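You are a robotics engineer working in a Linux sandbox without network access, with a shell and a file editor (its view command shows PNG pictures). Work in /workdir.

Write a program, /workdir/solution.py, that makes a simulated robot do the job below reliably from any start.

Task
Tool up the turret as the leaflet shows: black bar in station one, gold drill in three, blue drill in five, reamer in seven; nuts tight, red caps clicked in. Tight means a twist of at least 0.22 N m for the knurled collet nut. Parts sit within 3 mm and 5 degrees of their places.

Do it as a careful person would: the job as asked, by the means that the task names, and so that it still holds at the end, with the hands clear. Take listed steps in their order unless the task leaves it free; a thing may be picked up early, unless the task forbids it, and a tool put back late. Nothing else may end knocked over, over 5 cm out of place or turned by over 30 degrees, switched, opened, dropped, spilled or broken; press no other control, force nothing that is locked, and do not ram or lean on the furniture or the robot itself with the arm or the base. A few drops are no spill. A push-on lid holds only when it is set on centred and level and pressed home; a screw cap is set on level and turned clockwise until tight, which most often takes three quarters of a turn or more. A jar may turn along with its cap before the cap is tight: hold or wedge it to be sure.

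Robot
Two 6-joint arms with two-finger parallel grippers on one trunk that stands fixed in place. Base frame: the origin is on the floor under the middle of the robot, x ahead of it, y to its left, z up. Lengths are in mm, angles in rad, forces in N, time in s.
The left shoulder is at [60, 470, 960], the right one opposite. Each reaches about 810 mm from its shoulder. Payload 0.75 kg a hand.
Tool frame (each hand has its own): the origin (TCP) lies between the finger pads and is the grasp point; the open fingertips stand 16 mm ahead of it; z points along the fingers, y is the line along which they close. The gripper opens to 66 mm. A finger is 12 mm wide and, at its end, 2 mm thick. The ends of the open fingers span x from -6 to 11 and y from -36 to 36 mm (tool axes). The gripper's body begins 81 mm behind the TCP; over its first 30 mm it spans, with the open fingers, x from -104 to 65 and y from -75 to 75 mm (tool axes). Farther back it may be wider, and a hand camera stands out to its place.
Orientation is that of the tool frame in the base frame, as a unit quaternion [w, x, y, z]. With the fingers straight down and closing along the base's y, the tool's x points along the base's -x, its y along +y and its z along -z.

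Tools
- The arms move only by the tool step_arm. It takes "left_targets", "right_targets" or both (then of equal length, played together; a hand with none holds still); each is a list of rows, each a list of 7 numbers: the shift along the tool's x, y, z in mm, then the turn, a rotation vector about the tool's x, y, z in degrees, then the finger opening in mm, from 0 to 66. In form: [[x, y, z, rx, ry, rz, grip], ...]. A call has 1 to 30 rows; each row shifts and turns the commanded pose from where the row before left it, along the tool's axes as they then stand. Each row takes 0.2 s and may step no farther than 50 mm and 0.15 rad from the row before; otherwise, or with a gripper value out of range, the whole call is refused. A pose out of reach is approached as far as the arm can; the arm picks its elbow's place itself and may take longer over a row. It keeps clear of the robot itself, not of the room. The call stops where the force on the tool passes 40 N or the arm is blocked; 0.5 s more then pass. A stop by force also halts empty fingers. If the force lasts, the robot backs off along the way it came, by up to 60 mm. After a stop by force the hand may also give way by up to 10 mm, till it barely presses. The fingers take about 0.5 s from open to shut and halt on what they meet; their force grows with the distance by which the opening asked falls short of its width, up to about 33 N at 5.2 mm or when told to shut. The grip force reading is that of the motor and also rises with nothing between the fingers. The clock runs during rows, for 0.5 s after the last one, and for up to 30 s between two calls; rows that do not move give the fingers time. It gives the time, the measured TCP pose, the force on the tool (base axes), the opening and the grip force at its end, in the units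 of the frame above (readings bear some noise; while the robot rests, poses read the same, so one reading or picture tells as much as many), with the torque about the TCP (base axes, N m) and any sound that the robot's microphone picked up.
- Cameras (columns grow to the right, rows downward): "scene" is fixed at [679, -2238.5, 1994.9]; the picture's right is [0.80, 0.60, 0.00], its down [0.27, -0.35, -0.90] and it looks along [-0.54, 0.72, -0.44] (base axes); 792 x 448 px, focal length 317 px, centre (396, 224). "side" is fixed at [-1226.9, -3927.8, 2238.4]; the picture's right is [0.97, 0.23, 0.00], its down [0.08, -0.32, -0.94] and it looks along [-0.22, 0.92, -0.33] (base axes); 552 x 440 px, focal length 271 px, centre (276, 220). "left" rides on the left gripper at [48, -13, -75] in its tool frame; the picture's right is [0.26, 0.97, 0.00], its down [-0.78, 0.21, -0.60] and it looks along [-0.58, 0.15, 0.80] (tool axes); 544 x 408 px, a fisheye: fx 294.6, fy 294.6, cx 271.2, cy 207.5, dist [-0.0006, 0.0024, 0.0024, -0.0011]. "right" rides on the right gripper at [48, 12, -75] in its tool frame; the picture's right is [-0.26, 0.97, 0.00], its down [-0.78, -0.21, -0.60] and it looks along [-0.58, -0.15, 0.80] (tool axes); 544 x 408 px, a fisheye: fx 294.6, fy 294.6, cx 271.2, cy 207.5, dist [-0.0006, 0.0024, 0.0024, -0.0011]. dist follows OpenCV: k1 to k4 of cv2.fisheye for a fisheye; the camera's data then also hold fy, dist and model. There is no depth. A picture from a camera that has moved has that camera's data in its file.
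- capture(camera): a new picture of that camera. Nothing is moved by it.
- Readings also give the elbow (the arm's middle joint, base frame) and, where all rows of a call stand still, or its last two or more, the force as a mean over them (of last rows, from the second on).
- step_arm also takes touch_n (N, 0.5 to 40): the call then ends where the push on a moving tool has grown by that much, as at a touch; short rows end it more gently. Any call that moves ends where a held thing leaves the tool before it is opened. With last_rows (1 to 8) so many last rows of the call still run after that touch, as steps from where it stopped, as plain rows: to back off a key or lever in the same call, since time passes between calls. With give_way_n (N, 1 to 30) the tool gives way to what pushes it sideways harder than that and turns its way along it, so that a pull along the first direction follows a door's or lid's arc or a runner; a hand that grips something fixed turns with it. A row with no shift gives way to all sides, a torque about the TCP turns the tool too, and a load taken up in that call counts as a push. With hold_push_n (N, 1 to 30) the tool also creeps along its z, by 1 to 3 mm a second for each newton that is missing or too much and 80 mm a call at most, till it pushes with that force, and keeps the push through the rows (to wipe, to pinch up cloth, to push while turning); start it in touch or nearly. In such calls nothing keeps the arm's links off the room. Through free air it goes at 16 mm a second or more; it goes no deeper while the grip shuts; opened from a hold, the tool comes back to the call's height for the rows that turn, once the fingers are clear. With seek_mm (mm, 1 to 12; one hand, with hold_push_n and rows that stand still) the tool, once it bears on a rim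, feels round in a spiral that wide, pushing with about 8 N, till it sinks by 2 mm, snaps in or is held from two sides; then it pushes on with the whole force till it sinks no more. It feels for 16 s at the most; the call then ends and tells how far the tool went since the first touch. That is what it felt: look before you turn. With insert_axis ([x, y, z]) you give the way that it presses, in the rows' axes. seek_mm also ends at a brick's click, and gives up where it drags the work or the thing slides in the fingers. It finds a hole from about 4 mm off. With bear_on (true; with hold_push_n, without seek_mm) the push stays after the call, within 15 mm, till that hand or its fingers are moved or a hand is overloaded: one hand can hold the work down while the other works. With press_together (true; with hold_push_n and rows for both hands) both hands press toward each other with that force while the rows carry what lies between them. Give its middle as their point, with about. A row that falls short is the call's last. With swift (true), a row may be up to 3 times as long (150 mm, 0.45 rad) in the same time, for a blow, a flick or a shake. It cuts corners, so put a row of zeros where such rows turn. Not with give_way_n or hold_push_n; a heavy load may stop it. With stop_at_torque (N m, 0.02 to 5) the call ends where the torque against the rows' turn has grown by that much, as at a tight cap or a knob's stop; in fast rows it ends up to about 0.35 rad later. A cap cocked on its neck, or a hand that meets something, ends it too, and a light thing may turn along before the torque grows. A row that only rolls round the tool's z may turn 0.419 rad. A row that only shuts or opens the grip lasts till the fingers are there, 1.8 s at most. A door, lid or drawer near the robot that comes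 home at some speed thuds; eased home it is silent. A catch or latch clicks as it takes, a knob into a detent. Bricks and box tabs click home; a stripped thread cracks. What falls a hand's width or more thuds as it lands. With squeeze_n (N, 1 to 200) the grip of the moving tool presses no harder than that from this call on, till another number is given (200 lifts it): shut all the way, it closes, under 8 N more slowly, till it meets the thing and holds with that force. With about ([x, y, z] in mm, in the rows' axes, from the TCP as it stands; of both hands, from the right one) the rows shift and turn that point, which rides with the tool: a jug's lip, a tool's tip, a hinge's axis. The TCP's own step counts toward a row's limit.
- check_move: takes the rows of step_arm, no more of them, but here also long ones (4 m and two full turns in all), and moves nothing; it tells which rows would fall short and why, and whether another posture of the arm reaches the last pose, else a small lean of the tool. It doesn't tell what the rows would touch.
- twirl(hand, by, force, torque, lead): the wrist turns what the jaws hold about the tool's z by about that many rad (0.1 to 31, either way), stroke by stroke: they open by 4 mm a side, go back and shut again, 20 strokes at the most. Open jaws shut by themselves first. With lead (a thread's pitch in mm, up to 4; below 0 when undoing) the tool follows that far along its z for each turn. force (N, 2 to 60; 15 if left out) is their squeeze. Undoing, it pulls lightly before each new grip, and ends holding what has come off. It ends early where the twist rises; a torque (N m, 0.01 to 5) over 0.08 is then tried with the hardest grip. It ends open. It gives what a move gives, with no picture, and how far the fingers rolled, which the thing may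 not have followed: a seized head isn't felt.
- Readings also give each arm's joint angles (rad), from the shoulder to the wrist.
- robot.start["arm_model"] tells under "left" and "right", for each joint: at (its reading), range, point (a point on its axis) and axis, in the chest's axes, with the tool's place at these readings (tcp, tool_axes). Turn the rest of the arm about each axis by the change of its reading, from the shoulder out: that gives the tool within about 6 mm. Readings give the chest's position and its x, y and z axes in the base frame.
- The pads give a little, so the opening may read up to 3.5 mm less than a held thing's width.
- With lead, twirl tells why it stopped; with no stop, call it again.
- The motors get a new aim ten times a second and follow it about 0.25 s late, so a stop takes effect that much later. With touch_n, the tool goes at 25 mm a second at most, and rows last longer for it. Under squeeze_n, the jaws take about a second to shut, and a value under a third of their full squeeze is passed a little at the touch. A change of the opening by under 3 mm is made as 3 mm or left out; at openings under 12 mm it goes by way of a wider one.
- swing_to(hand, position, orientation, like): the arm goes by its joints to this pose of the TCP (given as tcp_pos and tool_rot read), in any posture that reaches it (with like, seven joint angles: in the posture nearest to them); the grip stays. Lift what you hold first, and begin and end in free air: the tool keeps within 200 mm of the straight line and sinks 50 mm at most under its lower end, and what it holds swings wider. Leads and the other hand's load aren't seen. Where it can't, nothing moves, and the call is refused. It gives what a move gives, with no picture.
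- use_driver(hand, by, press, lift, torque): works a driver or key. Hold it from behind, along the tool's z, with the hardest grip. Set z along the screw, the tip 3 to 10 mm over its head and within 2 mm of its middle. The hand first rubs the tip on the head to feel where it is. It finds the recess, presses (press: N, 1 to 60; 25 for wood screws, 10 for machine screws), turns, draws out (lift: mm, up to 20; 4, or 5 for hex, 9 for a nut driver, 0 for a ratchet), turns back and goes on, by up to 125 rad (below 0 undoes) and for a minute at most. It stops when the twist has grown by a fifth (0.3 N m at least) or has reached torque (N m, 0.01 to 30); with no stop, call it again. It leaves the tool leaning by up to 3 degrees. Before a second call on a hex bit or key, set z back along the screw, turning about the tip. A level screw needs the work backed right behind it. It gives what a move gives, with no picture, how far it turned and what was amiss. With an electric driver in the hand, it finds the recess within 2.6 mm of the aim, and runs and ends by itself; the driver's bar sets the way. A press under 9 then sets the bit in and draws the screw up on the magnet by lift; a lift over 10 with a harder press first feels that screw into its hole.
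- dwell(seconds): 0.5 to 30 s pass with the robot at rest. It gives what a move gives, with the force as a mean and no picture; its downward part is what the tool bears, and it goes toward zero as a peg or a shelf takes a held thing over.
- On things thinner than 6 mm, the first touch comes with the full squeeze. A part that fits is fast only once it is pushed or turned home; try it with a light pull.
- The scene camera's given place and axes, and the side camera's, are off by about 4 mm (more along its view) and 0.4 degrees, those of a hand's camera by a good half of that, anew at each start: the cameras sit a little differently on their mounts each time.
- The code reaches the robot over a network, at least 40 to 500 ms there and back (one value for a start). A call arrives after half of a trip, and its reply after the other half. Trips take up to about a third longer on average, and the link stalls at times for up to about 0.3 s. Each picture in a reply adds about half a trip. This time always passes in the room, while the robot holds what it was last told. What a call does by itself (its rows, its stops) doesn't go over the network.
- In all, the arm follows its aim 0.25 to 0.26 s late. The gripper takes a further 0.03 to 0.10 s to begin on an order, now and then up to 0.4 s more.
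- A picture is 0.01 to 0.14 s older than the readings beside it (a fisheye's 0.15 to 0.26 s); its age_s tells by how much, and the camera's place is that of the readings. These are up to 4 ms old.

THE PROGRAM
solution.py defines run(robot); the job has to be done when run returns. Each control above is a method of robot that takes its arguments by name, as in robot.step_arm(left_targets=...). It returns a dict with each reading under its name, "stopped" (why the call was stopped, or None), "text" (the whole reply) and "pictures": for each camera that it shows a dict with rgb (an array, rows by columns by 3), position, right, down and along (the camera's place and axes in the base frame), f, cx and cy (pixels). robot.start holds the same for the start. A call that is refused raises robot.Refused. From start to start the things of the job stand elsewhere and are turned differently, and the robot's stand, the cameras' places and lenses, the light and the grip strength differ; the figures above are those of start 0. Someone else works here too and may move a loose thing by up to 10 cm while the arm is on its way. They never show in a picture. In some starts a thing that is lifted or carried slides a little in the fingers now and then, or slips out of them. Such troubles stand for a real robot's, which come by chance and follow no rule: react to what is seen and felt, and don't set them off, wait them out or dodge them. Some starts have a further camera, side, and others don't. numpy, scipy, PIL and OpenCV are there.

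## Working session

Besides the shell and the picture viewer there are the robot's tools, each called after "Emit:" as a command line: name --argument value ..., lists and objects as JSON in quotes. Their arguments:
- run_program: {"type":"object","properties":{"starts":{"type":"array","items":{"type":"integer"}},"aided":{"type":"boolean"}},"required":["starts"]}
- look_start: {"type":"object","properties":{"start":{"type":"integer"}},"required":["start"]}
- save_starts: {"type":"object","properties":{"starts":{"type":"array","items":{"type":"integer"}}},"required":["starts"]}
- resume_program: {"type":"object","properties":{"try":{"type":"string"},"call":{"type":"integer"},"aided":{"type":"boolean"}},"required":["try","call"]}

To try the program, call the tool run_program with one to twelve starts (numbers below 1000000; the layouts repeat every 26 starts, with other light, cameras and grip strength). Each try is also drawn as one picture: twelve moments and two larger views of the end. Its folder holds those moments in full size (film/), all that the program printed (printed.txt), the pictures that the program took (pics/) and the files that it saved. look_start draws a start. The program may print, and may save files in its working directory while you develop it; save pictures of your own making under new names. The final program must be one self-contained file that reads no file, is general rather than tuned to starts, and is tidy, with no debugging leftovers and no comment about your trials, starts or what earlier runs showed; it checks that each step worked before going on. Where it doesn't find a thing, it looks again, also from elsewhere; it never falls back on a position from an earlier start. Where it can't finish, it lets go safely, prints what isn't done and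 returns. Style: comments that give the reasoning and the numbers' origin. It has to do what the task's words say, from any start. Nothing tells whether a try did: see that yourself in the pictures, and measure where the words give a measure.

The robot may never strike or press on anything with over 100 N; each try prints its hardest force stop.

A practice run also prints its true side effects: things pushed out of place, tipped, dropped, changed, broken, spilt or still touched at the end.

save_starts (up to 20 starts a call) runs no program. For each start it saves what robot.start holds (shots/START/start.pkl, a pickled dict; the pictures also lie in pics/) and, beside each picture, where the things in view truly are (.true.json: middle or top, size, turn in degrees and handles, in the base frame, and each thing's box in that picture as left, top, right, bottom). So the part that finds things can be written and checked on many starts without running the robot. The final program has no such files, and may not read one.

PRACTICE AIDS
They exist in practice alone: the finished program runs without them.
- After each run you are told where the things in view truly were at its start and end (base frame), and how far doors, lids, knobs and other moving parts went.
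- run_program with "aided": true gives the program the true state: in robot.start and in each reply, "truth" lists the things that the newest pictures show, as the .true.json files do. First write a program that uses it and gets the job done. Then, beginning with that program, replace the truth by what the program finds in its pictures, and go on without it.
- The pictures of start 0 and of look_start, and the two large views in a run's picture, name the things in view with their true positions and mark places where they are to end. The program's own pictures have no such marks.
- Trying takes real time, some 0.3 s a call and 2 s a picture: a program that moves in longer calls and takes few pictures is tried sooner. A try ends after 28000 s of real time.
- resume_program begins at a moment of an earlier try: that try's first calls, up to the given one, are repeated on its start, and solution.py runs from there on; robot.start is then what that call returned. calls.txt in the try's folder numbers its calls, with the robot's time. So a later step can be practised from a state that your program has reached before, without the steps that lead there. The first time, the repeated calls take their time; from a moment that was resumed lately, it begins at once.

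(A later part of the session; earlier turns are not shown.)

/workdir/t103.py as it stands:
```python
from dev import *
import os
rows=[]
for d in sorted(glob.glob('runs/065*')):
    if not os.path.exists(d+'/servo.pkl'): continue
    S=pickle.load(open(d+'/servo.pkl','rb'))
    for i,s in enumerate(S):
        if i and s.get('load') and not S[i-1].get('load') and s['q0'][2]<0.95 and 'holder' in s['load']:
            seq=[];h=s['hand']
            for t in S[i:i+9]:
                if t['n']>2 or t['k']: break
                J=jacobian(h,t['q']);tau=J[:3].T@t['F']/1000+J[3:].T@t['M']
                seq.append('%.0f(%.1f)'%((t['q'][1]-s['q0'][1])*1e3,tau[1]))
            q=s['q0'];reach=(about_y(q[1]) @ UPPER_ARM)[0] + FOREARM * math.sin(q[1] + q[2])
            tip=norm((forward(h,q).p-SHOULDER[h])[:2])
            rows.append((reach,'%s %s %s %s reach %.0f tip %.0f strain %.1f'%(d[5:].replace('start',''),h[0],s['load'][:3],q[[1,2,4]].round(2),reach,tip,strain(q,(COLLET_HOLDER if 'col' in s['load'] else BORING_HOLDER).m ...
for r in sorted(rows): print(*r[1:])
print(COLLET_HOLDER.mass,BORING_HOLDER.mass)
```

```bash
cd /workdir; grep -c CRASH runs/066*/log.txt | grep -v ":0"; echo == 244; grep -B6 -A3 "no clear way" runs/066_start244/log.txt | cut -c1-200 | head -50; echo == 251; awk '/DO the collet holder of station 3/{p=1} /DO the spring collet/{p=0} p' runs/066_start251/log.txt | grep -v "!!" | cut -c1-180 | head -24;  echo == 225; awk '/DO the collet holder of station 3/{p=1} /DO the spring collet/{p=0} p' runs/066_start225/log.txt | grep  "TAKE\|PUT\|DRAG" | cut -c1-180 | head -24; sed -i 's/runs\/065\*/runs\/066*/' t103.py; python3 t103.py | cut -c1-190 | tail -9
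```

```text
== 244
 AT the red cap of station 6 v [45] a0.63 c1.00 n106 [-0.4 -0.4 48.9] home True T[ 0.7  0.7 -0.7] t0/0 y60 t 319.0
STATE 3 call 182 t 319.0
DO the red cap of station 8 8 f 0
TAKE red cap right lean 10 h26 spin 280 open 46 cost 2.6 [ 123.8 -270.9    0.1] lift 22.0 call 182 t 319.0
PRINT At the red cap of station 8: a red cap has been moved. call 187
REVIEW red2 0.81/376 red4 0.80/575 red6 0.80/598
PRINT Looking round: the left arm has no clear way. call 230
REVIEW red2 0.79/604 red4 0.78/599 red6 0.78/591
PRINT Looking round: the left arm has no clear way. call 273
REVIEW red2 0.80/467 red4 0.79/582 red6 0.79/579
PRINT Looking round: the left arm has no clear way. call 316
REVIEW red2 0.81/387 red4 0.81/596 red6 0.81/592
PRINT Looking round: the left arm has no clear way. call 359
REVIEW red2 0.80/608 red4 0.78/600 red6 0.78/591
CLOSE [-17.2 517.   23.3] [146, 147, 148]
STOCK missing [] odd [('boring holder', array([-17., 517.,  23.]), 90)] call 404
== 251
DO the collet holder of station 3 3 f 0
TAKE collet holder right lean 50 h65 spin 130 open 48 cost 9.2 [135.   88.6  -0.1] lift 22.0 call 253 t 414.7
  confirm v [53, 54] [1, 1] a0.76 c1.00 flip-0.47 d [ 0.3 -0.  -0.2] T[-0.2  0.3  0.5] t0/0 y158
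PRINT At the collet holder of station 3: the collet holder does not come up. call 282
   lower None 0.0,0.0,6.6(0) 0.0,0.0,7.8(-8) 0.0,0.0,9.5(-9) 0.0,0.0,8.3(-11) 0.0,0.0,6.4(-12) 0.0,0.0,0.1(-0) 0.0,0.0,0.1(-3) 0.0,0.0,0.1(-6) F [-15.3  -9.8   4.5] lead [-1.7 -1.7
REVIEW red2 0.79/347 red4 0.80/597 red6 0.79/475 red8 0.78/351 col7 0.71/964
STOCK missing [] odd [] call 331
STATE 6 call 331 t 535.2
DO the collet holder of station 3 3 f 1
TAKE collet holder left lean 50 h65 spin 70 open 48 cost 5.0 [135.   88.8  -0.2] lift 22.0 call 331 t 535.2
  confirm v [73, 74] [1, 1] a0.58 c1.00 flip-0.35 d [ 0.4 -0.1 -0.2] T[-0.4  0.3  0.6] t0/0 y157
  look v75 a0.59 n196 dfoot [ 1.8 -1.8  0.8] dax 1.2 corr [ 0.1 -0.1  0.2] T[-0.1 -0.2  0.8] t2/2 y157
 PUT [-180.  170.    0.] spin 200 cost 0.5 lift 22.0 w 31.2 call 352
  look v76(free) a0.72 n189 dfoot [-1.9 -0.4  0.7] dax 2.7 corr [ 0.  0. -0.] T[-1.1 -0.7 -0.1] t3/3 y40
   feel_down True 1.5,-0.3,18.6(0) 0.3,0.8,15.9(-2) 3.1,-0.3,13.9(-3) 2.2,0.1,11.0(-5) 2.8,-0.5,9.6(-2) 2.0,-1.4,7.6(-4) -0.2,0.0,4.3(1) -0.1,-0.1,3.4(-2) -1.2,0.7,0.9(-2) F [-4.2 
   lower None -1.2,0.7,0.9(0) -1.4,0.2,0.9(-3) -1.9,-0.7,0.8(-6) F [-8.4  9.   7.1] lead [ 0.4  1.1 -5.8] call 369
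TAKE collet holder right lean 30 h65 spin 50 open 48 cost 0.4 [-180.  170.    0.] lift 22.0 call 373 t 621.4
  confirm v [77, 78] [1, 1] a0.69 c1.00 flip-0.46 d [-1.6 -0.4 -0.5] T[-0.4 -0.6  0.7] t0/0 y38
  look v79 a0.67 n179 dfoot [ 0.3  1.1 -0.3] dax 0.9 corr [ 0.1 -0.   0.1] T[-0.8 -0.8  0.5] t0/1 y37
 PUT [  0.  -83.   25.5] spin 325 cost 0.4 lift 62.0 w 30.6 call 389
  look v80 a0.62 n180 dfoot [-1.   0.8 -0.4] dax 2.0 corr [-0.1  0.1 -0.1] T[-0.6 -0.5  1.2] t0/2 y-48
   feel_down True -0.6,0.3,14.2(0) -0.1,1.5,13.6(-4) -1.2,1.4,10.2(-5) -1.3,0.9,7.8(-1) -0.7,1.4,7.4(-2) -0.1,2.0,6.9(-4) 0.3,0.6,4.6(-4) 1.2,0.9,4.0(-2) 0.3,0.5,1.8(-2) 0.8,0.3,0.
   lower None 0.2,-0.1,31.4(0) 0.7,0.1,22.4(-1) 0.4,-0.2,12.4(0) 1.0,-0.1,4.9(-3) 1.3,-0.1,-0.4(0) 1.8,-0.2,-0.5(-3) 2.6,0.0,-0.5(-6) F [-2.4  1.8  8.3] lead [-0.7 -0.1 -5.9] call 
 AT the collet holder of station 3 v [81] a0.62 c1.00 n211 [ 0.1  0.1 25.2] home True T[-0.4  0.2  1.1] t0/1 y-49 t 685.5
== 225
TAKE collet holder right lean 50 h65 spin 170 open 48 cost 8.3 [135.5  88.5  -0.3] lift 22.0 call 249 t 384.8
TAKE collet holder left lean 50 h65 spin 90 open 48 cost 5.0 [136.8  89.8  -0.1] lift 22.0 call 331 t 501.2
 PUT [-180.  170.    0.] spin 200 cost 0.5 lift 22.0 w 30.7 call 351
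TAKE collet holder right lean 30 h65 spin 50 open 48 cost 0.4 [-180.  170.    0.] lift 22.0 call 373 t 584.4
 PUT [  0.  -83.   25.5] spin 320 cost 0.4 lift 62.0 w 30.2 call 392
066_239 l bor [1.03 0.95 0.64] reach 564 tip 665 strain 1.1 -1(2.5) -5(6.1) -9(6.7) -20(7.7) -38(6.8)
066_251 l col [1.   0.93 0.55] reach 566 tip 690 strain 1.4 -3(1.2) -4(4.8) -16(3.2) -41(7.7) -40(4.6)
066_225 l col [1.01 0.91 0.56] reach 567 tip 690 strain 1.3 -0(3.0) -0(4.8) -7(6.0) -41(4.8)
066_238 l col [1.01 0.83 0.75] reach 575 tip 679 strain 1.3 -3(-0.1) -4(4.7) -6(8.2) -24(4.4) -37(7.3)
066_225 l col [1.12 0.79 0.37] reach 579 tip 731 strain 5.1 -7(-0.6) -7(5.8) -8(7.4) -8(7.2) -16(5.6) -37(7.8)
066_251 l col [1.13 0.77 0.4 ] reach 581 tip 732 strain 5.2 -6(2.3) -9(6.3) -9(8.0) -14(7.6) -17(12.0) -18(5.2) -33(6.2) -32(10.9)
066_225 r col [1.14 0.72 0.41] reach 585 tip 738 strain 7.8 -0(3.4) -1(4.5) -2(8.6) -3(8.6) -4(6.2) -4(11.0) -14(7.1) -16(6.0) -16(5.8)
066_251 r col [1.15 0.71 0.43] reach 586 tip 739 strain 9.0 -8(3.5) -10(6.2) -10(8.5) -11(9.1) -12(6.9) -13(3.2) -13(6.0) -16(9.6) -16(5.4)
0.4465571238350635 0.5150412033317753
```

```bash
cd /workdir; echo == 237; grep -B8 -A22 "has slipped" runs/066_start237/log.txt | cut -c1-220; for s in 241 242; do echo == $s; grep -B5 -A8 "not seen in its seat" runs/066_start$s/log.txt | cut -c1-220; done
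```

```text
== 237
   wedge 0.25 lead 1.00 tw0 -0.30 push 12>16 maxF 22 -0.08 0.04 0.01 0.14 0.12 0.15 0.18 0.11 0.10 0.25 w 40.3 [h119.0 rel 127.0 t0 z845.0] call 1284
STATE 12 call 1287 t 1916.8
DO the boring holder of station 5 5 f 0
TAKE boring holder left lean 50 h67 spin 30 open 62 cost 0.4 [-104.9  278.6   -0.2] lift 22.0 call 1287 t 1916.8
  confirm v [99, 100] [1, 1] a0.76 c1.00 flip-0.61 d [-0.3  0.2  0.5] T[ 0.2  0.2 -0.3] t0/0 y180
  look v101 a0.80 n157 dfoot [0.5 0.3 0.4] dax 0.2 corr [ 0.1  0.  -0. ] T[ 0.7  0.1 -0.9] t0/0 y180
 PUT [83.  -0.  25.5] spin 335 cost 6.4 STEEP lift 62.0 w 45.5 call 1305
  look v102 a0.79 n155 dfoot [ 28.  -13.4   4.3] dax 27.9 corr [-0.   0.1  0. ] T[-0.5 -0.   0.1] t27/28 y-74
PRINT At the boring holder of station 5: the boring holder has slipped in the fingers. call 1310
  look v103(free) a0.78 n154 dfoot [-0.1 -0.  -0.1] dax 0.2 corr [0. 0. 0.] T[-0.6  0.3  0.6] t28/28 y-73
 PUT [-180.  -30.    0.] spin 300 cost 0.0 lift 22.0 w 44.3 call 1315
      !! 1316 stopped in row 3 (left hand): the force on the tool passed its limit at 40 N (the readings are from after the stop); the commanded pose is now the measured one None
      !! 1317 stopped in row 3 (left hand): the force on the tool passed its limit at 40 N (the readings are from after the stop); the commanded pose is now the measured one None
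      !! 1318 stopped in row 5 (left hand): the force on the tool passed its limit at 40 N (the readings are from after the stop); the commanded pose is now the measured one None
PRINT Putting down the boring holder: the left arm was stopped in row 5 (left hand): the force on the tool passed its limit at 40 N (the readings are from after the stop); the commanded pose is now the measured one. call
      !! 1323 stopped in row 1 (left hand): the force on the tool passed its limit at 40 N (the readings are from after the stop); the commanded pose is now the measured one None
PRINT Putting down the boring holder: the left arm was stopped in row 1 (left hand): the force on the tool passed its limit at 40 N (the readings are from after the stop); the commanded pose is now the measured one. call
  look v104 a0.77 n152 dfoot [ 1.5 -0.6  1. ] dax 1.7 corr [ 0.1 -0.1  0.1] T[-0.8 -0.3  0.4] t20/21 y-81
 PUT [-180.  160.    0.] spin 170 cost 0.1 lift 22.0 w 44.3 call 1330
  look v105(free) a0.66 n154 dfoot [0.9 0.8 0.3] dax 1.5 corr [ 0. -0.  0.] T[ 0.1 -0.1 -0.6] t1/2 y125
   feel_down True 1.7,-0.3,18.6(0) 1.7,0.8,14.5(-1) 1.5,0.9,10.0(-0) 1.4,0.9,7.4(-1) 0.8,0.7,4.3(1) 0.9,0.9,2.7(-1) 1.0,0.7,0.2(-0) F [2.1 0.1 3.5] lead [0. 0. 0.] call 1341
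   lower None 1.0,0.7,0.2(0) 1.1,0.7,0.2(-3) 1.9,0.4,-0.1(-6) F [2.7 0.  9.9] lead [-0.7  0.2 -5.7] call 1343
REVIEW red2 0.78/348 red4 0.78/545 red6 0.80/580 red8 0.79/407 col7 0.72/398 col3 0.73/366 rea7 0.68/361 gol3 0.60/366 col7 0.71/695 col3 0.73/557
STOCK missing [] odd [] call 1386
STATE 13 call 1386 t 2072.4
DO the boring holder of station 5 5 f 1
TAKE boring holder left lean 50 h54 spin 20 open 62 cost 0.4 [-179.4  159.8   -0.1] lift 22.0 call 1386 t 2072.4
  confirm v [124, 125] [1, 0] a0.74 c1.00 flip-0.60 d [-0.2  0.1  0.4] T[ 0.5  0.2 -0.2] t0/0 y126
  look v126(free) a0.71 n167 dfoot [0.4 0.2 0.3] dax 0.4 corr [0. 0. 0.] T[-0.5 -0.2 -0.6] t1/1 y127
 PUT [83.  -0.  25.5] spin 340 cost 11.6 STEEP lift 62.0 w 44.3 call 1402
  look v127(free) a0.74 n168 dfoot [-0.5  0.1 -0.2] dax 0.6 corr [-0.  0.  0.] T[ 0.7  0.2 -0.4] t0/1 y-96
== 241
  look v91(free) a0.52 n84 dfoot [-1.1 -2.8  0.6] dax 1.9 corr [0. 0. 0.] T[-0.  -0.8 -1.6] t1/2 y14
  mouth [0. 0. 0.] a0.00 T[ 0.2 -0.4 -1.1] t0/1 y-47
   feel_down True 1.0,2.5,26.0(0) 0.1,1.3,19.6(1) -0.5,0.7,14.2(1) -0.6,0.7,8.8(1) -1.1,0.2,2.3(4) -0.8,0.4,2.0(-2) -1.1,0.5,1.1(-4) -1.3,0.8,0.3(-5) -1.1,1.0,0.4(-8) -1.1,1.4,0.2(-10) -1.0,0.7,-2.5(-8) -0.6,-1.3,-13.5(8
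   lower None -0.6,-1.3,24.5(0) -0.5,-1.2,16.1(-2) -1.3,-1.2,6.3(-0) -0.7,-0.3,1.0(-1) -0.5,-0.0,0.8(-3) 0.1,0.8,1.1(-6) F [-6.9 -8.3  8.6] lead [-0.6 -0.7 -6. ] call 603
 AT the reamer of station 7 v [92] a0.54 c1.00 n72 [ 0.5 -1.  74.4] home False T[0.7 0.6 1.6] t0/1 y14 t 952.7
PRINT At the reamer of station 7: it is not seen in its seat. call 608
 AT the reamer of station 7 v [101, 100, 108, 98, 107] a0.73 c1.00 n399 [ 0.8  1.  76.7] home True T[ 0.1 -0.5 -0.7] t0/1 y14 t 1012.9
REVIEW red2 0.79/286 red4 0.79/585 red6 0.79/546 red8 0.76/348 col7 0.61/776 col3 0.70/773 spr7 0.52/458 spr3 0.59/362
STOCK missing [] odd [] call 646
STATE 9 call 646 t 1012.9
DO the reamer of station 7 7 f 1
STATE 10 call 646 t 1012.9
DO the gold drill of station 3 3 f 0
TAKE blue drill left lean 50 h68 spin 280 open 28 cost 0.8 [  0.2 -83.4  76.3] lift 62.0 call 646 t 1012.9
== 242
  look v136 a0.80 n87 dfoot [-0.  -0.3  0. ] dax 0.6 corr [-0.1  0.2  0.2] T[-0.1 -1.8 -0.2] t0/1 y-115
  mouth [-0.6 -0.1  0.1] a0.62 T[-0.2 -0.  -0.4] t0/0 y-91
   feel_down True -0.5,-0.5,20.3(0) -0.0,1.6,20.2(-5) 0.8,2.6,20.1(-10) -0.0,-0.0,12.7(-7) 0.3,0.3,11.4(-3) 1.1,1.0,10.5(-6) 1.2,0.4,8.2(-7) 0.9,-0.1,6.0(-1) 1.3,-0.6,4.4(-1) 1.3,-0.1,3.7(-2) 2.1,0.5,3.1(-4) 2.2,0.0,0.4(
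   lower None -2.8,-2.9,33.1(0) -2.3,-3.0,27.6(-4) -1.0,-0.8,26.3(-9) F [ 0.2  1.  10.7] lead [-0.7 -1.7 -8.6] call 1263
 AT the black bar of station 1 v [137] a0.70 c1.00 n74 [ 0.3  0.5 65.5] home False T[-0.3 -0.5  0.5] t0/0 y-125 t 1913.0
PRINT At the black bar of station 1: it is not seen in its seat. call 1268
 AT the black bar of station 1 v [150, 142, 149] a0.70 c1.00 n234 [ 0.3 -0.2 68.7] home True T[ 0.  -0.2 -2.7] t0/1 y-125 t 1959.2
REVIEW red2 0.74/231 red4 0.76/539 red6 0.79/472 red8 0.76/341 col7 0.63/182 col3 0.67/472 rea7 0.70/234 gol3 0.63/299 col7 0.52/140 col3 0.63/513 bor5 0.76/288 bor1 0.75/247 blu5 0.73/198
STOCK missing [] odd [] call 1300
STATE 18 call 1300 t 1959.2
DO the black bar of station 1 1 f 1
REVIEW red2 0.78/574 red4 0.76/401 red6 0.76/446 red8 0.75/567 col7 0.67/506 col3 0.70/485 rea7 0.78/176 gol3 0.67/243 col7 0.74/384 col3 0.69/515 bor5 0.70/532 bor1 0.75/618 blu5 0.75/167 bla1 0.66/297
PRINT The turret is tooled up. call 1315
```

```bash
cd /workdir; ls; wc -l src/*; cat build.py
```

```text
ba.pkl
ba.py
bak
base.py
build.py
cal0.pkl
cam.py
cases.pkl
dev.py
dry.py
e1.py
e2.py
e3.py
e4.py
e5.py
e6.py
e7.py
e8.py
e9.py
e_a.py
ed.py
ex1.py
ex10.py
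ex11.py
ex12.py
ex13.py
ex14.py
ex15.py
ex16.py
ex17.py
ex18.py
ex19.py
ex2.py
ex20.py
ex21.py
ex3.py
ex4.py
ex5.py
ex6.py
ex7.py
ex8.py
ex80.py
ex9.py
exdrop.py
exhead.py
exjam.py
exnut.py
exres.py
exres2.py
exsag.py
exwedge.py
fing.pkl
fing.py
fing2.py
fit0.py
log.txt
mont.py
mos.py
nom.pkl
off.py
pics
plot.py
pnp0.pkl
pnp0.py
res.sh
resarg.py
runs
shots
solution.py
src
start0
state.py
t1.py
t10.py
t100.py
t101.py
t102.py
t103.py
t104.py
t105.py
t106.py
t107.py
t108.py
t109.py
t11.py
t12.py
t13.py
t14.py
t15.py
t16.py
t17.py
t18.py
t19.py
t2.py
t20.py
t21.py
t22.py
t23.py
t24.py
t25.py
t26.py
t27.py
t28.py
t29.py
t3.py
t30.py
t31.py
t32.py
t33.py
t35.py
t4.py
t40.py
t41.py
t42.py
t43.py
t44.py
t45.py
t46.py
t47.py
t48.py
t49.py
t5.py
t50.py
t51.py
t52.py
t53.py
t54.py
t55.py
t6.py
t60.py
t61.py
t62.py
t63.py
t64.py
t7.py
t70.py
t71.py
t72.py
t73.py
t74.py
t75.py
t76.py
t8.py
t80.py
t81.py
t82.py
t83.py
t84.py
t85.py
t86.py
t87.py
t88.py
t89.py
t9.py
t90.py
t91.py
t92.py
t93.py
t94.py
t95.py
t96.py
t97.py
t98.py
t99.py
tab.py
v
why.py
xlog.py
   270 src/a_geom.py
   242 src/b_vision.py
   227 src/c_bench.py
   132 src/d_parts.py
   139 src/e_room.py
   296 src/f_rig.py
   366 src/g_find.py
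   223 src/h_eyes.py
   347 src/i_plan.py
   449 src/j_hands.py
   365 src/k_job.py
  3056 total
import glob,sys
def source(extra=()):
    return ''.join(open(f).read() for f in sorted(glob.glob('/workdir/src/*.py'))+list(extra))
if __name__=='__main__':
    open('/workdir/solution.py','w').write(source(sys.argv[1:]))
```

```bash
cd /workdir; cat src/h_eyes.py
```

```text
# ------------------------------------------------------------------------------------ looking
TABLE_HEIGHT = 740.0  # only to begin the search with; the pictures then give the true one
SEATED = np.diag(spread([0.8, 0.8, 0.4], 1.0) ** 2)
PRESENT = 0.33  # the least merit of a part that is looked for in one place only
PARKED = np.array([0.0, -0.55, 2.0, 0.0, 1.6, 0.0])


class Scout:
    """Takes pictures, and keeps the calibration and the list of parts up to date."""

    def __init__(self, rig):
        self.rig, self.calibration = rig, rig.calibration
        self.parts = []
        self.leaflet = Pose([190.0, 0, 0])  # until it is found: the hands keep high till then
        self.wood = {hand: None for hand in HANDS}
        self.calibrated = False
        self.looked_into = []  # the places from which a part has seemed to be gone

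    @property
    def bench(self):
        return self.calibration.bench

    def solids(self, without=()):
        if not self.calibration.sightings:
            return []
        return room_solids(self.bench, self.leaflet) + [
            rod for part in self.parts if part.pose and part not in without for rod in part.solids()]

    def travel(self, hand, goal, rest=0, without=()):
        self.rig.travel(hand, goal, self.solids(without), rest)

    def park(self, hand):
        if np.abs(self.rig.arms[hand].q - PARKED).max() > 0.1:
            self.travel(hand, PARKED)

    def fit_mount(self, view):
        """Finds from the fingers how the camera sits on the hand."""
        mount, edges = MOUNTS[view.hand], finger_edges(view.opening)
        view.mask_fingers(mount)
        doubt = np.diag(spread([2, 2, 3], 0.25) ** 2)
        fits = [fit_camera(view, mount, doubt, edges, (10, 6, 3, 2), mount.shifted(shift), masked=False)
                for shift in (np.zeros(3), *(2.5 * np.eye(3)), *(-2.5 * np.eye(3)))]
        mount, (information, _), agrees, _ = max(fits, key=lambda fit: fit[2])
        if agrees > 0.6:
            self.calibration.add_mount(view.hand, mount, information)

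    def camera_from_turret(self, view):
        """A first pose for a camera that may be some degrees off, from the ring of stations."""
        calibration = self.calibration
        known = bool(calibration.sightings)
        found = find_turret(view, TURRET_TOP + (self.bench.p[2] if known else TABLE_HEIGHT))
        if found is None:
            return None
        pixels, numbers, middle = found
        if not known:
            calibration.put_bench(middle - UP * TURRET_TOP)
        expected, doubt = calibration.predict(view.hand, view.q)
        points, prior, camera = self.bench(np.array([station(n) for n in numbers])), np.linalg.inv(doubt), expected
        for _ in range(8):
            seen = view.project(points, camera)
            J = np.stack([(view.project(points, camera.nudged(1e-4 * e)) - seen).ravel() / 1e-4 for e in np.eye(6)], 1)
            pull = J.T @ (pixels - seen).ravel() + prior @ camera.step_to(expected)
            camera = camera.nudged(np.linalg.solve(J.T @ J + prior, pull))
        return camera

    def look(self, hand):
        """Takes a picture and works out where the camera truly was."""
        calibration, view = self.calibration, self.rig.picture(hand)
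        count = sum(sighting[0] == hand for sighting in calibration.sightings)
        if count < 3:
            self.fit_mount(view)
        mount = calibration.mounts[hand]
        view.mask_fingers(mount)
        view.place(calibration.predict(hand, view.q)[0], mount)
        start = self.camera_from_turret(view) if count < 3 else view.camera
        if start is None:
            return view
        view.place(start, mount)
        expected, doubt = calibration.predict(hand, view.q)
        load = self.rig.arms[hand].load
        held = load.solids(view.tool @ load.grasp) if load else []
        view.blockers = [Balls("other arm", self.rig.balls(OTHER[hand]))]
        parts = [rod for part in self.parts if part.pose for rod in part.solids()]
        edges = visible_fixture_edges(view, self.bench, parts + held + view.blockers)
        if len(edges) >= 40:
            camera, evidence, agrees, _ = fit_camera(view, expected, doubt, edges,
                                                     (8, 6, 4, 3, 2) if count < 6 else (5, 3, 2), start)
            if agrees > 0.45:
                calibration.add(hand, view.q, camera, *evidence)
                view.place(camera, mount)
                view.anchored = True
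        view.backdrop = Backdrop(view, self.bench, room_solids(self.bench, self.leaflet) + held, self.wood[hand])
        self.wood[hand] = view.backdrop.wood
        return view

    def for_arm(self, view, pose):
        """A pose seen in a view, as the arm's readings would have it: what they are still off by drops out."""
        return self.calibration.tool(view.hand, view.q) @ view.tool.inv() @ pose

    def viewpoint(self, hand, target, distance, towards, lean):
        """The posture from which the target is seen clear of the fingers, if the arm has one."""
        mount, R = self.calibration.mounts[hand], aimed(towards, lean)
        sight = R @ mount.R @ unit([0.0, -0.27, 1.0])  # above the fingertips in the picture
        q = self.calibration.joints(hand, Pose(target - distance * sight - R @ mount.p, R))
        return q if usable(hand, q) else None

    def look_at(self, hand, target, distance, swing=0.0, leans=range(8, 70, 8)):
        """A picture of the target with the first of the leans that the arm can manage; None if there is none."""
        towards, solids = heading(target - SHOULDER[hand]) + MIRROR[hand] * swing, self.solids()
        for lean in leans:
            q = self.viewpoint(hand, target, distance, towards, lean * DEG)
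            if q is not None and strain(q) < 3 and clearance(self.rig.balls(hand, q), solids) > 25:
                self.travel(hand, q, rest=1)
                return self.look(hand)
        return None

    def find_bench(self):
        """Looks for the turret from high up, then calibrates each arm on it from all round."""
        for hand in HANDS:
            self.park(hand)
        for hand in HANDS:
            for x, y in ((480, 0), (480, -200), (400, 150), (620, -100)):
                guess = self.bench.p if self.calibration.sightings else np.array([x, MIRROR[hand] * y, TABLE_HEIGHT])
                view = self.look_at(hand, guess + UP * TURRET_TOP, 370, y / 1000, (12, 20, 28, 36))
                if view and view.anchored:
                    break
            else:
                raise Trouble("the turret was not found")
            for distance, swing, lean in ((330, -45, 15), (310, 40, 15), (300, 0, 45), (280, -70, 10), (280, 20, 0)):
                for share in (1.0, 0.5):
                    if self.look_at(hand, self.bench(UP * TURRET_TOP), distance, share * swing * DEG, range(lean, 50, 8)):
                        break
            self.park(hand)
        self.calibrated = True

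    def survey(self, distance, swing):
        """Pictures of the whole table top, each place in three or more."""
        views = []
        for hand in HANDS:
            self.park(OTHER[hand])
            for row, y in enumerate((460, 280, 100)):
                for x in (-155, 20, 190)[::(-1) ** row]:
                    target = self.bench([x, -MIRROR[hand] * y, 0])
                    views.append(self.look_at(hand, target, distance, swing))
        return [view for view in views if view]

    def close_ups(self, target):
        """Pictures of a place from three sides, each from as near as the handier arm can get."""
        hand = min(HANDS, key=lambda hand: norm(target - SHOULDER[hand]))
        self.park(OTHER[hand])
        views = [next(filter(None, (self.look_at(hand, target, distance, swing) for distance in (190, 240, 300))), None)
                 for swing in (-0.8, 0.0, 0.8)]
        return [view for view in views if view]

    def round_turret(self):
        """Pictures of the turret from all the sides that the arms can see it from."""
        views = []
        for hand in HANDS:
            self.park(OTHER[hand])
            for swing in (-0.7, 0.0, 0.7):
                views.append(self.look_at(hand, self.bench(UP * 110), 290, swing, (40, 32, 24, 48, 16)))
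        return [view for view in views if view]

    def find_leaflet(self, views):
        for view in views:
            view.backdrop = Backdrop(view, self.bench, fixture_solids(self.bench), self.wood[view.hand])
        self.leaflet = leaflet_place(views, self.bench)

    def find_loose(self, views, slots, effort):
        """Finds the parts that are missing from the list; slots are the poses that tools may stand in."""
        for view in views:
            view.backdrop = Backdrop(view, self.bench, self.solids(), self.wood[view.hand])
        for fit in find_tools([kind for kind in self.missing() if kind in TOOLS], slots, views, self.solids()):
            self.parts.append(Part(fit.kind, fit.pose))
        search = Search(self, views)
        search.standing()
        search.fallen(effort)

    def missing(self):
        kinds = list(KIT)
        for part in self.parts:
            kinds.remove(part.kind)
        return kinds

    def refit(self, part, views, doubt):
        """Fits a part where it is believed to be."""
        return Fit(part.kind, part.pose, doubt, views, self.solids([part]), (7, 4, 3, 2))

    def is_gone(self, part, views):
        """Whether the views show that a part is no longer in its seat."""
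        near = views_of(part.middle, views, self.solids([part]))
        fit = near and self.refit(part, near, SEATED)
        # Something unknown may hide it in some of the views, so a single good one is enough.
        return fit and fit.count > 80 and fit.merit < 0.2 and all(self.refit(part, [view], SEATED).merit < SURE for view in near)

    def confirm(self, part, views):
        """Makes sure that a loose part is where it was, and sharpens its pose."""
        kind, solids = part.kind, self.solids([part])
        fit, turned = (fit_at_rest(kind, pose, views, self.bench, solids) for pose in (part.pose, kind.end_for_end(part.pose)))
        # It may have been moved after the first view, so the last one also has to show it by itself.
        newest = Fit(kind, fit.pose, SEATED, views[-1:], solids)
        if fit.merit < PRESENT or (newest.count > 60 and newest.agrees < 0.24):
            raise Trouble(f"the {kind.name} is not where it was")
        if kind.stands and credit(turned) > credit(fit) + 0.05:
            part.pose = turned.pose
            raise Surprise(f"the {kind.name} is the other way round")
        part.pose = fit.pose

    def check_unmoved(self, view):
        """Someone else may have moved a part: where it stood, the view then shows the bare bench."""
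        for part in self.parts:
            if part.step or not part.pose or any(norm(part.middle - spot) < 10 for spot in self.looked_into):
                continue
            core = part.pose(part.kind.core)
            bare = sample(view.backdrop.evidence, view.project(core) / 2, cv2.INTER_NEAREST) < 0
            if bare.mean() > 0.7 and (bare & ~hidden(self.solids([part]), view.camera.p, core)).mean() > 0.7:
                # Steel on a steel rack looks bare too, but there its colour is still right.
                fit = self.refit(part, [view], STANDING)
                if fit.agrees < PRESENT and fit.coloured < 0.3:
                    self.looked_into.append(part.middle)
                    raise Trouble(f"a {part.kind.name} has been moved")
```

```bash
cd /workdir; cat src/f_rig.py; cat src/e_room.py
```

```text
# ----------------------------------------------------------------------------- driving the arms
class Trouble(Exception):
    """A step did not come out as it should."""


class Surprise(Trouble):
    """A part lies otherwise than was planned for, but how is known."""


OPEN = 66.0
STRETCHED = 1.0  # under this elbow angle, the joints' friction alone can read as 40 N on the tool


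def slack(q):
    """How far each joint's command has to be ahead of it before friction lets it go.

    Read off the joints' lag in either direction and taken a quarter low, since too much would
    make the arm overshoot. The shoulder's grows with its load, that is with the wrist's reach.
    """
    reach = (about_y(q[1]) @ UPPER_ARM)[0] + FOREARM * math.sin(q[1] + q[2])
    return np.array([2.6, 0.022 * reach, 3.0, 0.5, 1.0, 2.5]) * 1e-3


def pace(q):
    """The longest row, in mm. A stretched arm goes slowly, since its drag would stop the move."""
    return float(np.clip(45 * (q[2] - 0.45), 10, 40))


def frame(position, axes):
    return Pose(position, Rotation.from_matrix(np.array(axes, float).T).as_matrix())


def picture_pose(picture):
    return frame(picture["position"], [picture[name] for name in ("right", "down", "along")])


def refined(hand, q, pose):
    """Joint readings, sharpened by a reading of the tool's pose; both are rounded."""
    J = jacobian(hand, q) / spread(0.2, 0.06)[:, None]
    miss = forward(hand, q).step_to(pose) / spread(0.2, 0.06)
    return q + np.linalg.solve(J.T @ J + np.eye(6) / (0.15 * DEG) ** 2, J.T @ miss)


class Arm:
    def __init__(self, hand):
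        self.hand = hand
        self.way = np.zeros(6)  # the direction in which each joint last went
        self.grip = OPEN
        self.load = None
        self.aim = None  # while it feels its way or presses: the posture that its command stands for
        self.q = self.opening = self.force = self.moment = None
        self.resting = True
        self.weak = False  # whether it has failed to lift a part from far out
        self.stops = 0  # those that have been put down to friction since the arm was last drawn in

    @property
    def origin(self):
        """The posture that the next move is reckoned from."""
        return self.q if self.aim is None else self.aim

    @property
    def lead(self):
        """How far the command has gone on without the tool."""
        return forward(self.hand, self.origin).p - forward(self.hand, self.q).p

    def read(self, reply):
        w, *xyz = reply[f"{self.hand}_tool_rot"]
        pose = Pose(reply[f"{self.hand}_tcp_pos"], Rotation.from_quat([*xyz, w]).as_matrix())
        self.q = refined(self.hand, np.array(reply[f"{self.hand}_joint angles"])[REAL_JOINTS], pose)
        self.opening = reply[f"{self.hand}_gripper_width"]
        self.force, self.moment = (np.array(reply[f"{self.hand}_{name}"]) for name in ("contact_force", "moment"))

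    def row(self, shift=(0, 0, 0), rotation=(0, 0, 0)):
        return [float(v) for v in (*shift, *np.degrees(rotation), self.grip)]

    def rows(self, path):
        """The rows that lead the joints from where they are along the path.

        Each joint's command leads by its slack, so that it sets off at once when it turns back.
        """
        rows, q = [], self.origin
        command = forward(self.hand, q + self.way * slack(q))
        for goal in path:
            self.way = np.where(np.abs(goal - q) > 0.6e-3, np.sign(goal - q), self.way)
            speeds = [jacobian(self.hand, posture) @ (goal - q) for posture in np.linspace(q, goal, 3)]
            count = max(math.ceil(max(norm(v[:3]) / min(pace(q), pace(goal)), norm(v[3:]) / 0.12, 1)) for v in speeds)
            for posture in np.linspace(q, goal, count + 1)[1:]:
                step = command.step_to(forward(self.hand, posture + self.way * slack(posture)))
                # With the change of lead added, a step may pass the 50 mm and 0.15 rad that a row can take.
                parts = math.ceil(max(norm(step[:3]) / 49, norm(step[3:]) / 0.147, 1))
                for _ in range(parts):
                    rows.append(self.row(step[:3] @ command.R / parts, step[3:] @ command.R / parts))
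                    command = command.nudged(step / parts)
            q = goal
        return rows


class Rig:
    """The robot's controls, in true poses."""

    def __init__(self, robot):
        self.robot = robot
        self.arms = {hand: Arm(hand) for hand in HANDS}
        self.reply = self.last_call = None
        self.clicks = 0
        self.attempt, self.setbacks = [], []  # places and holds: those being tried, and those that went wrong
        self.read(robot.start)
        self.calibration = Calibration()

    def read(self, reply):
        self.reply, self.last_call = reply, time.process_time()
        self.clicks += any(sound in str(reply.get("heard")) for sound in ("snap", "click"))
        for arm in self.arms.values():
            arm.read(reply)
        return reply

    def keep_in_touch(self):
        """For long searches: the link to the robot is dropped if it stays silent for too long."""
        if time.process_time() - self.last_call > 45:
            self.read(self.robot.dwell(seconds=0.5))

    def note_setback(self):
        self.attempt, self.setbacks = [], self.setbacks + self.attempt

    def tool(self, hand):
        return self.calibration.tool(hand, self.arms[hand].q)

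    def send(self, hand, rows):
        """Plays the rows; returns False if a stretched arm's own friction may have stopped them."""
        arm = self.arms[hand]
        for first in range(0, len(rows), 30):
            try:
                stopped = self.read(self.robot.step_arm(**{f"{hand}_targets": rows[first:first + 30]}))["stopped"]
            except self.robot.Refused as refusal:
                raise Trouble(f"a move of the {hand} arm was refused: {refusal}") from refusal
            arm.stops = arm.stops + bool(stopped) if arm.q[2] < STRETCHED else 0
            if stopped:
                # A stop puts the command on the tool's measured pose.
                arm.aim, arm.way, arm.resting = None, np.zeros(6), True
                if "force" in stopped and 0 < arm.stops <= 8:
                    return False
                arm.stops = 0
                raise Trouble(f"the {hand} arm was {stopped}")
        arm.resting = not any(rows[-1][:6])
        return True

    def follow(self, hand, path, rest=0, pressing=False):
        """Leads the arm along a path of postures.

        In free air the next move starts from where this one truly ends, which makes up for sag
        and friction. Against a thing that would pile up the push, so there it starts from the aim.
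        """
        arm = self.arms[hand]
        while not self.send(hand, arm.rows(path) + [arm.row()] * rest):
            nearest = min(range(len(path)), key=lambda k: norm(path[k] - arm.q))
            path = path[nearest:]
        arm.aim = path[-1] if pressing else None

    def line(self, hand, start, end, spacing=12.0):
        """The postures along a straight move of the tool, without the first."""
        step = start.step_to(end)
        count = math.ceil(max(norm(step[:3]) / spacing, norm(step[3:]) / 0.1, 1e-6))
        path = [self.calibration.joints(hand, start.nudged(step * k / count)) for k in range(1, count + 1)]
        if any(map(beyond_reserve, path)):
            raise Trouble(f"the {hand} arm cannot follow a straight line there")
        return path

    def glide(self, hand, goal, spacing=12.0, rest=0, pressing=False):
        start = self.calibration.tool(hand, self.arms[hand].origin)
        self.follow(hand, self.line(hand, start, goal, spacing), rest=rest, pressing=pressing)

    def shift(self, hand, move):
        """Shifts the command without turning it: any turn jogs the wrist by some 4 mrad."""
        arm = self.arms[hand]
        start = forward(hand, arm.origin)
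        goal = inverse(hand, start.shifted(move))
        if beyond_reserve(goal):
            raise Trouble(f"the {hand} arm is at the end of its reach")
        count = max(1, math.ceil(norm(move) / 5))
        if self.send(hand, [arm.row(start.R.T @ move / count)] * count + [arm.row()]):
            arm.way = np.where(np.abs(goal - arm.origin) > 1.5e-3, np.sign(goal - arm.origin), arm.way)
            arm.aim = goal

    def settle(self, hand, goal, point, within=(0.8, 1.5), tries=6):
        """Brings a point of the tool to its place in the goal pose, within so much (level, in height).

        The joints stick and slip, so each try ends a little differently; returns the last miss.
        """
        for attempt in range(tries + 1):
            before = self.tool(hand)(point)
            miss = before - goal(point)
            if attempt == tries or (norm(miss[:2]) < within[0] + 0.1 * attempt and abs(miss[2]) < within[1] + 0.2 * attempt):
                return miss
            self.glide(hand, goal, rest=1, pressing=True)
            if attempt and norm(miss) > 4 and norm(self.tool(hand)(point) - before) < 0.15 * norm(miss):
                raise Trouble(f"something is in the way of the {hand} hand")
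            self.arms[hand].aim = None

    def relax(self, hand):
        """Takes back what the command presses with, so that the hand stays put when it opens."""
        arm = self.arms[hand]
        if norm(arm.lead) > 2:
            way = arm.way
            self.shift(hand, -arm.lead)
            arm.way = way
        arm.aim = None

    def set_grip(self, hand, opening):
        arm = self.arms[hand]
        arm.grip = float(np.clip(opening, 0, OPEN))
        while not self.send(hand, [arm.row()]):
            pass

    def picture(self, hand):
        arm = self.arms[hand]
        if not arm.resting:
            # A picture is a quarter of a second older than the readings that go with it.
            self.send(hand, [arm.row()])
        picture = self.robot.capture(camera=hand)["pictures"][hand]
        # The picture's own pose is the finest reading of the arm that there is.
        arm.q = refined(hand, arm.q, picture_pose(picture) @ MOUNTS[hand].inv())
        return View(hand, picture, arm.q, arm.opening)

    def balls(self, hand, q=None, opening=None):
        """The arm with its hand and load, as balls in the base frame."""
        arm = self.arms[hand]
        q = arm.q if q is None else q
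        tool, places, _ = links(hand, q + self.calibration.arm(hand)[:6])
        own = hand_balls(hand, arm.opening if opening is None else opening)
        if arm.load:
            own = np.vstack([own, placed(arm.load.kind.balls, arm.load.grasp)])
        return placed(np.vstack([placed(own, tool), link_balls(places)]), self.calibration.trunks[hand])

    def other_arm(self, hand):
        balls = self.balls(OTHER[hand])
        # The robot keeps a wide berth of its own from the other arm, and stops short within it.
        return Balls("other arm", balls[balls[:, 3] > 8] + [0, 0, 0, 15])

    def carrying_paths(self, hand, goal):
        """Paths by two more postures, first those from which a part that fell would be least in peril."""
        arm, bench = self.arms[hand], self.calibration.bench
        across = flat(heading(forward(hand, goal).p - forward(hand, arm.q).p) + math.pi / 2)

        def foot(q):
            return arm.load.kind.lowest(self.calibration.tool(hand, q) @ arm.load.grasp)

        def vias(end, other):
            third = forward(hand, end + (other - end) / 3)
            beside = [inverse(hand, third.shifted(side * across)) for side in range(-120, 121, 60)]
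            beside = [q for q in beside if usable(hand, q) and strain(q) < strain(end) + 3]
            postures = [raised(hand, q, up) for q in [end] + beside for up in (0, 25, 50, 80, 120, 170)]
            return [(q, foot(q), peril(bench, foot(end), foot(q))) for q in postures]

        pairs = itertools.product(vias(arm.q, goal), vias(goal, arm.q))
        rated = [(going + peril(bench, a, b) + coming, [arm.q, first, last, goal]) for (first, a, going), (last, b, coming) in pairs]
        return [path for _, path in sorted(rated, key=lambda pair: pair[0])]

    def route(self, hand, goal, solids):
        """A path of postures to the goal that keeps clear: as low as it can be, else over the top."""
        start, solids = self.arms[hand].q, solids + [self.other_arm(hand)]
        ends = [(forward(hand, q).p, clearance(self.balls(hand, q), solids)) for q in (start, goal)]

        @lru_cache(maxsize=None)
        def spare_between(first, last):
            least = math.inf
            for q in between([np.array(first), np.array(last)]):
                # On the move the arm trails and cuts corners by up to 20 mm; near the ends, where
                # it is slow, it has only to keep the gap that it has there.
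                needed = min(22.0, *(gap - 1.5 + 0.15 * norm(forward(hand, q).p - place) for place, gap in ends))
                least = min(least, clearance(self.balls(hand, q), solids) - needed, trunk_gap(hand, q) + 5)
                if least < -8:
                    break
            return least

        def spares(path):
            return (spare_between(tuple(path[k]), tuple(path[k + 1])) for k in (0, 2, 1))

        plain = [[start, raised(hand, start, first), raised(hand, goal, last), goal] for first, last in (
            (0, 0), (40, 40), (90, 90), (0, 90), (90, 0), (150, 150), (230, 230), (310, 310))]
        paths = self.carrying_paths(hand, goal) + plain if self.arms[hand].load else plain
        path = next((path for path in paths if all(spare >= 0 for spare in spares(path))), None)
        path = path or max(plain, key=lambda path: min(spares(path)))
        if min(spares(path)) < -8:
            raise Trouble(f"the {hand} arm has no clear way")
        return [q for q in path[1:3] if min(norm(q - start), norm(q - goal)) > 1e-6] + [goal]

    def travel(self, hand, goal, solids, rest=0):
        if beyond_reserve(goal):
            raise Trouble(f"the {hand} arm does not reach there")
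        path = [self.arms[hand].q] + self.route(hand, goal, solids)
        # The last twentieth goes in a row of its own, so that the arm does not swing past.
        self.follow(hand, between(path[:-1] + [goal + 0.05 * (path[-2] - goal), goal], 0.5), rest=rest)
        if norm(forward(hand, self.arms[hand].q).p - forward(hand, goal).p) > 45:
            raise Trouble(f"the {hand} arm has not arrived")


# ------------------------------------------------------------------------------ keeping clear
def balls_along(a, b, first, last):
    """Overlapping balls (x, y, z, radius) from a to b."""
    a, b = np.r_[a, first], np.r_[b, last]
    return np.linspace(a, b, max(2, math.ceil(norm(b[:3] - a[:3]) / (0.9 * max(first, last))) + 1))


# The hand, as one hand's camera shows the other: fingers, rail, camera, bracket and wrist. The
# balls behind the fingers are 4 mm too large, as the arm's place is less sure than the tool's.
FINGER_BALLS = np.vstack(
    [balls_along((tip, 1.3, 14.6), (pad, 4.5, 0), 1.8, 3.8) for tip, pad in ((0.6, -3.5), (3.8, 2.5), (7.1, 8.5))]
    + [balls_along((pad, 6.3, -6), (root, 16, -50), 5.3, 11) for pad, root in ((-4.5, -17), (2, 0), (8, 18))]
    + [balls_along((-14, 18, -68), (14, 18, -68), 13, 13)])
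PALM_BALLS = np.vstack(
    [balls_along((x, -66, -86), (x, 66, -86), 14, 14) for x in (-10, 10)]
    + [balls_along((30, 11, -85), (51, 13, -82), 12, 14), balls_along((-28, 0, -94), (-28, 0, -120), 16, 20)]
    + [balls_along((-60, y, -122), (-92, y, -112), 18, 19) for y in (-12, 12)]
    + [balls_along((0, 0, -118), (0, 0, -200), 25, 36)]) + [0, 0, 0, 4]
LINK_RADIUS = 42.0


@lru_cache(maxsize=64)
def hand_balls(hand, opening):
    fingers = [(FINGER_BALLS + [0, opening / 2, 0, 0]) * [1, side, 1, 1] for side in (-1, 1)]
    return np.vstack(fingers + [PALM_BALLS * [1, MIRROR[hand], 1, 1]])


def link_balls(places):
    share = np.linspace(0, 1, 7)[:, None]
    points = np.vstack([places[0] + share * (places[1] - places[0]), places[1] + share * (places[2] - places[1])])
    return np.c_[points[4:], np.full(len(points) - 4, LINK_RADIUS)]


def placed(balls, pose):
    return np.c_[pose(balls[:, :3]), balls[:, 3]]


class Balls:
    """A solid made of balls."""

    def __init__(self, name, balls):
        self.name, self.points, self.radii = name, balls[:, :3], balls[:, 3]
        self.centre = self.points.mean(0)
        self.reach = float((np.linalg.norm(self.points - self.centre, axis=1) + self.radii).max())

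    def distance(self, points):
        return (np.linalg.norm(points[..., None, :] - self.points, axis=-1) - self.radii).min(-1)

    def hides(self, eye, points, grow=0.0):
        rays, centres = (points - eye).reshape(-1, 3), self.points - eye
        length = np.linalg.norm(rays, axis=1)[:, None] + 1e-9

        def meets(some, middles, radii):
            along = rays[some] @ middles.T / length[some]
            nearest = np.clip(along, 0, length[some])
            return ((middles ** 2).sum(1) - 2 * along * nearest + nearest ** 2 < (radii + grow) ** 2).any(1)

        out = meets(slice(None), (self.centre - eye)[None], self.reach)
        close = np.flatnonzero(out)
        for some in np.array_split(close, len(close) // 1000 + 1):  # in pieces, to save memory
            out[some] = meets(some, centres, self.radii)
        return out.reshape(points.shape[:-1])


def clearance(balls, solids, enough=40.0):
    """The least gap between the balls and the solids, where that is less than enough."""
    points, radii = balls[:, :3], balls[:, 3]
    low, high = (points - radii[:, None]).min(0), (points + radii[:, None]).max(0)
    least = enough
    for solid in solids:
        if norm(solid.centre - np.clip(solid.centre, low, high)) - solid.reach < least:
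            near = ((points - solid.centre) ** 2).sum(1) < (solid.reach + radii + max(least, 0)) ** 2
            if near.any():
                least = min(least, float((solid.distance(points[near]) - radii[near]).min()))
    return least


# The robot stops short of its own trunk, a plate with a pedestal under each shoulder. These
# bounds are those at which check_move begins to say so.
TRUNK = [Prism("trunk", Pose(np.zeros(3)), rectangle(-250, 180, -590, 590), 700, 840)] + [
    Rod("pedestal", shoulder - 120 * UP, UP, 170, 100) for shoulder in SHOULDER.values()]


def trunk_gap(hand, q):
    """How far the arm is from the trunk by its readings, which are what the robot goes by."""
    tool, places, _ = links(hand, q)
    if min(tool.p[0], places[2, 0]) > 310:
        return math.inf
    return clearance(np.vstack([placed(hand_balls(hand, 50), tool), link_balls(places)]), TRUNK)


def usable(hand, q):
    return joint_room(q) > 0 and trunk_gap(hand, q) > 0


def strain(q, load=0.0):
    """What speaks against a posture: a straight elbow (more so with a load, in kg) or wrist, and joints near their ends."""
    return (max(0.0, 0.9 - q[2]) * 8 + max(0.0, 0.75 - q[2]) * (22 + 120 * load) + max(0.0, 0.6 - q[4]) * 10 + 0.8 * abs(q[3])
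            + max(0.0, 0.25 - joint_room(q)) * 10)


def raised(hand, q, height):
    """The posture that much higher: straight up, or where that would stretch the arm, about the shoulder."""
    if not height:
        return q
    tool = forward(hand, q)
    # At 1130 mm the hand is clear of everything; further up, the wrist would come over the shoulder.
    height = float(np.clip(1130 - tool.p[2], 0, height))
    swing = height / max(norm((tool.p - SHOULDER[hand])[:2]), 200)
    straight_up = inverse(hand, tool.shifted(UP * height))
    if joint_room(straight_up) > 0 and straight_up[2] > 0.8 and np.abs(straight_up - q).max() < 1.2:
        return straight_up
    return np.clip(q + swing * np.array([0, -1, 0, 0, math.cos(q[3]), 0]), JOINT_LOW, JOINT_HIGH)


def edge_room(bench, points):
    """How far points are from the table's edges."""
    x, y, _ = bench.inv()(points).T
    front, side = np.min(TABLE, 0)
    return np.minimum(x - front, -side - abs(y))


def peril(bench, first, last):
    """What speaks against carrying a part's lowest point along this line, should it fall on the way.

    The higher it falls from, the farther it rolls: off the table, or to where no arm can take it.
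    """
    points = first + np.linspace(0.1, 0.9, 5)[:, None] * (last - first)
    reach = np.min([np.linalg.norm((points - shoulder)[:, :2], axis=1) for shoulder in SHOULDER.values()], 0)
    room, height = np.minimum(edge_room(bench, points), 680 - reach).clip(0), (points[:, 2] - bench.p[2]).clip(0)
    return norm(last - first) * np.mean(0.05 + (height + 20) / (height + 120) * np.exp(-room / (height + 60)))


def between(path, step=0.06):
    """The path with postures put in so that no joint moves more than a step."""
    return [a + (b - a) * share for a, b in zip(path, path[1:])
            for share in np.linspace(0, 1, math.ceil(np.abs(b - a).max() / step) + 1)[1:]]
```

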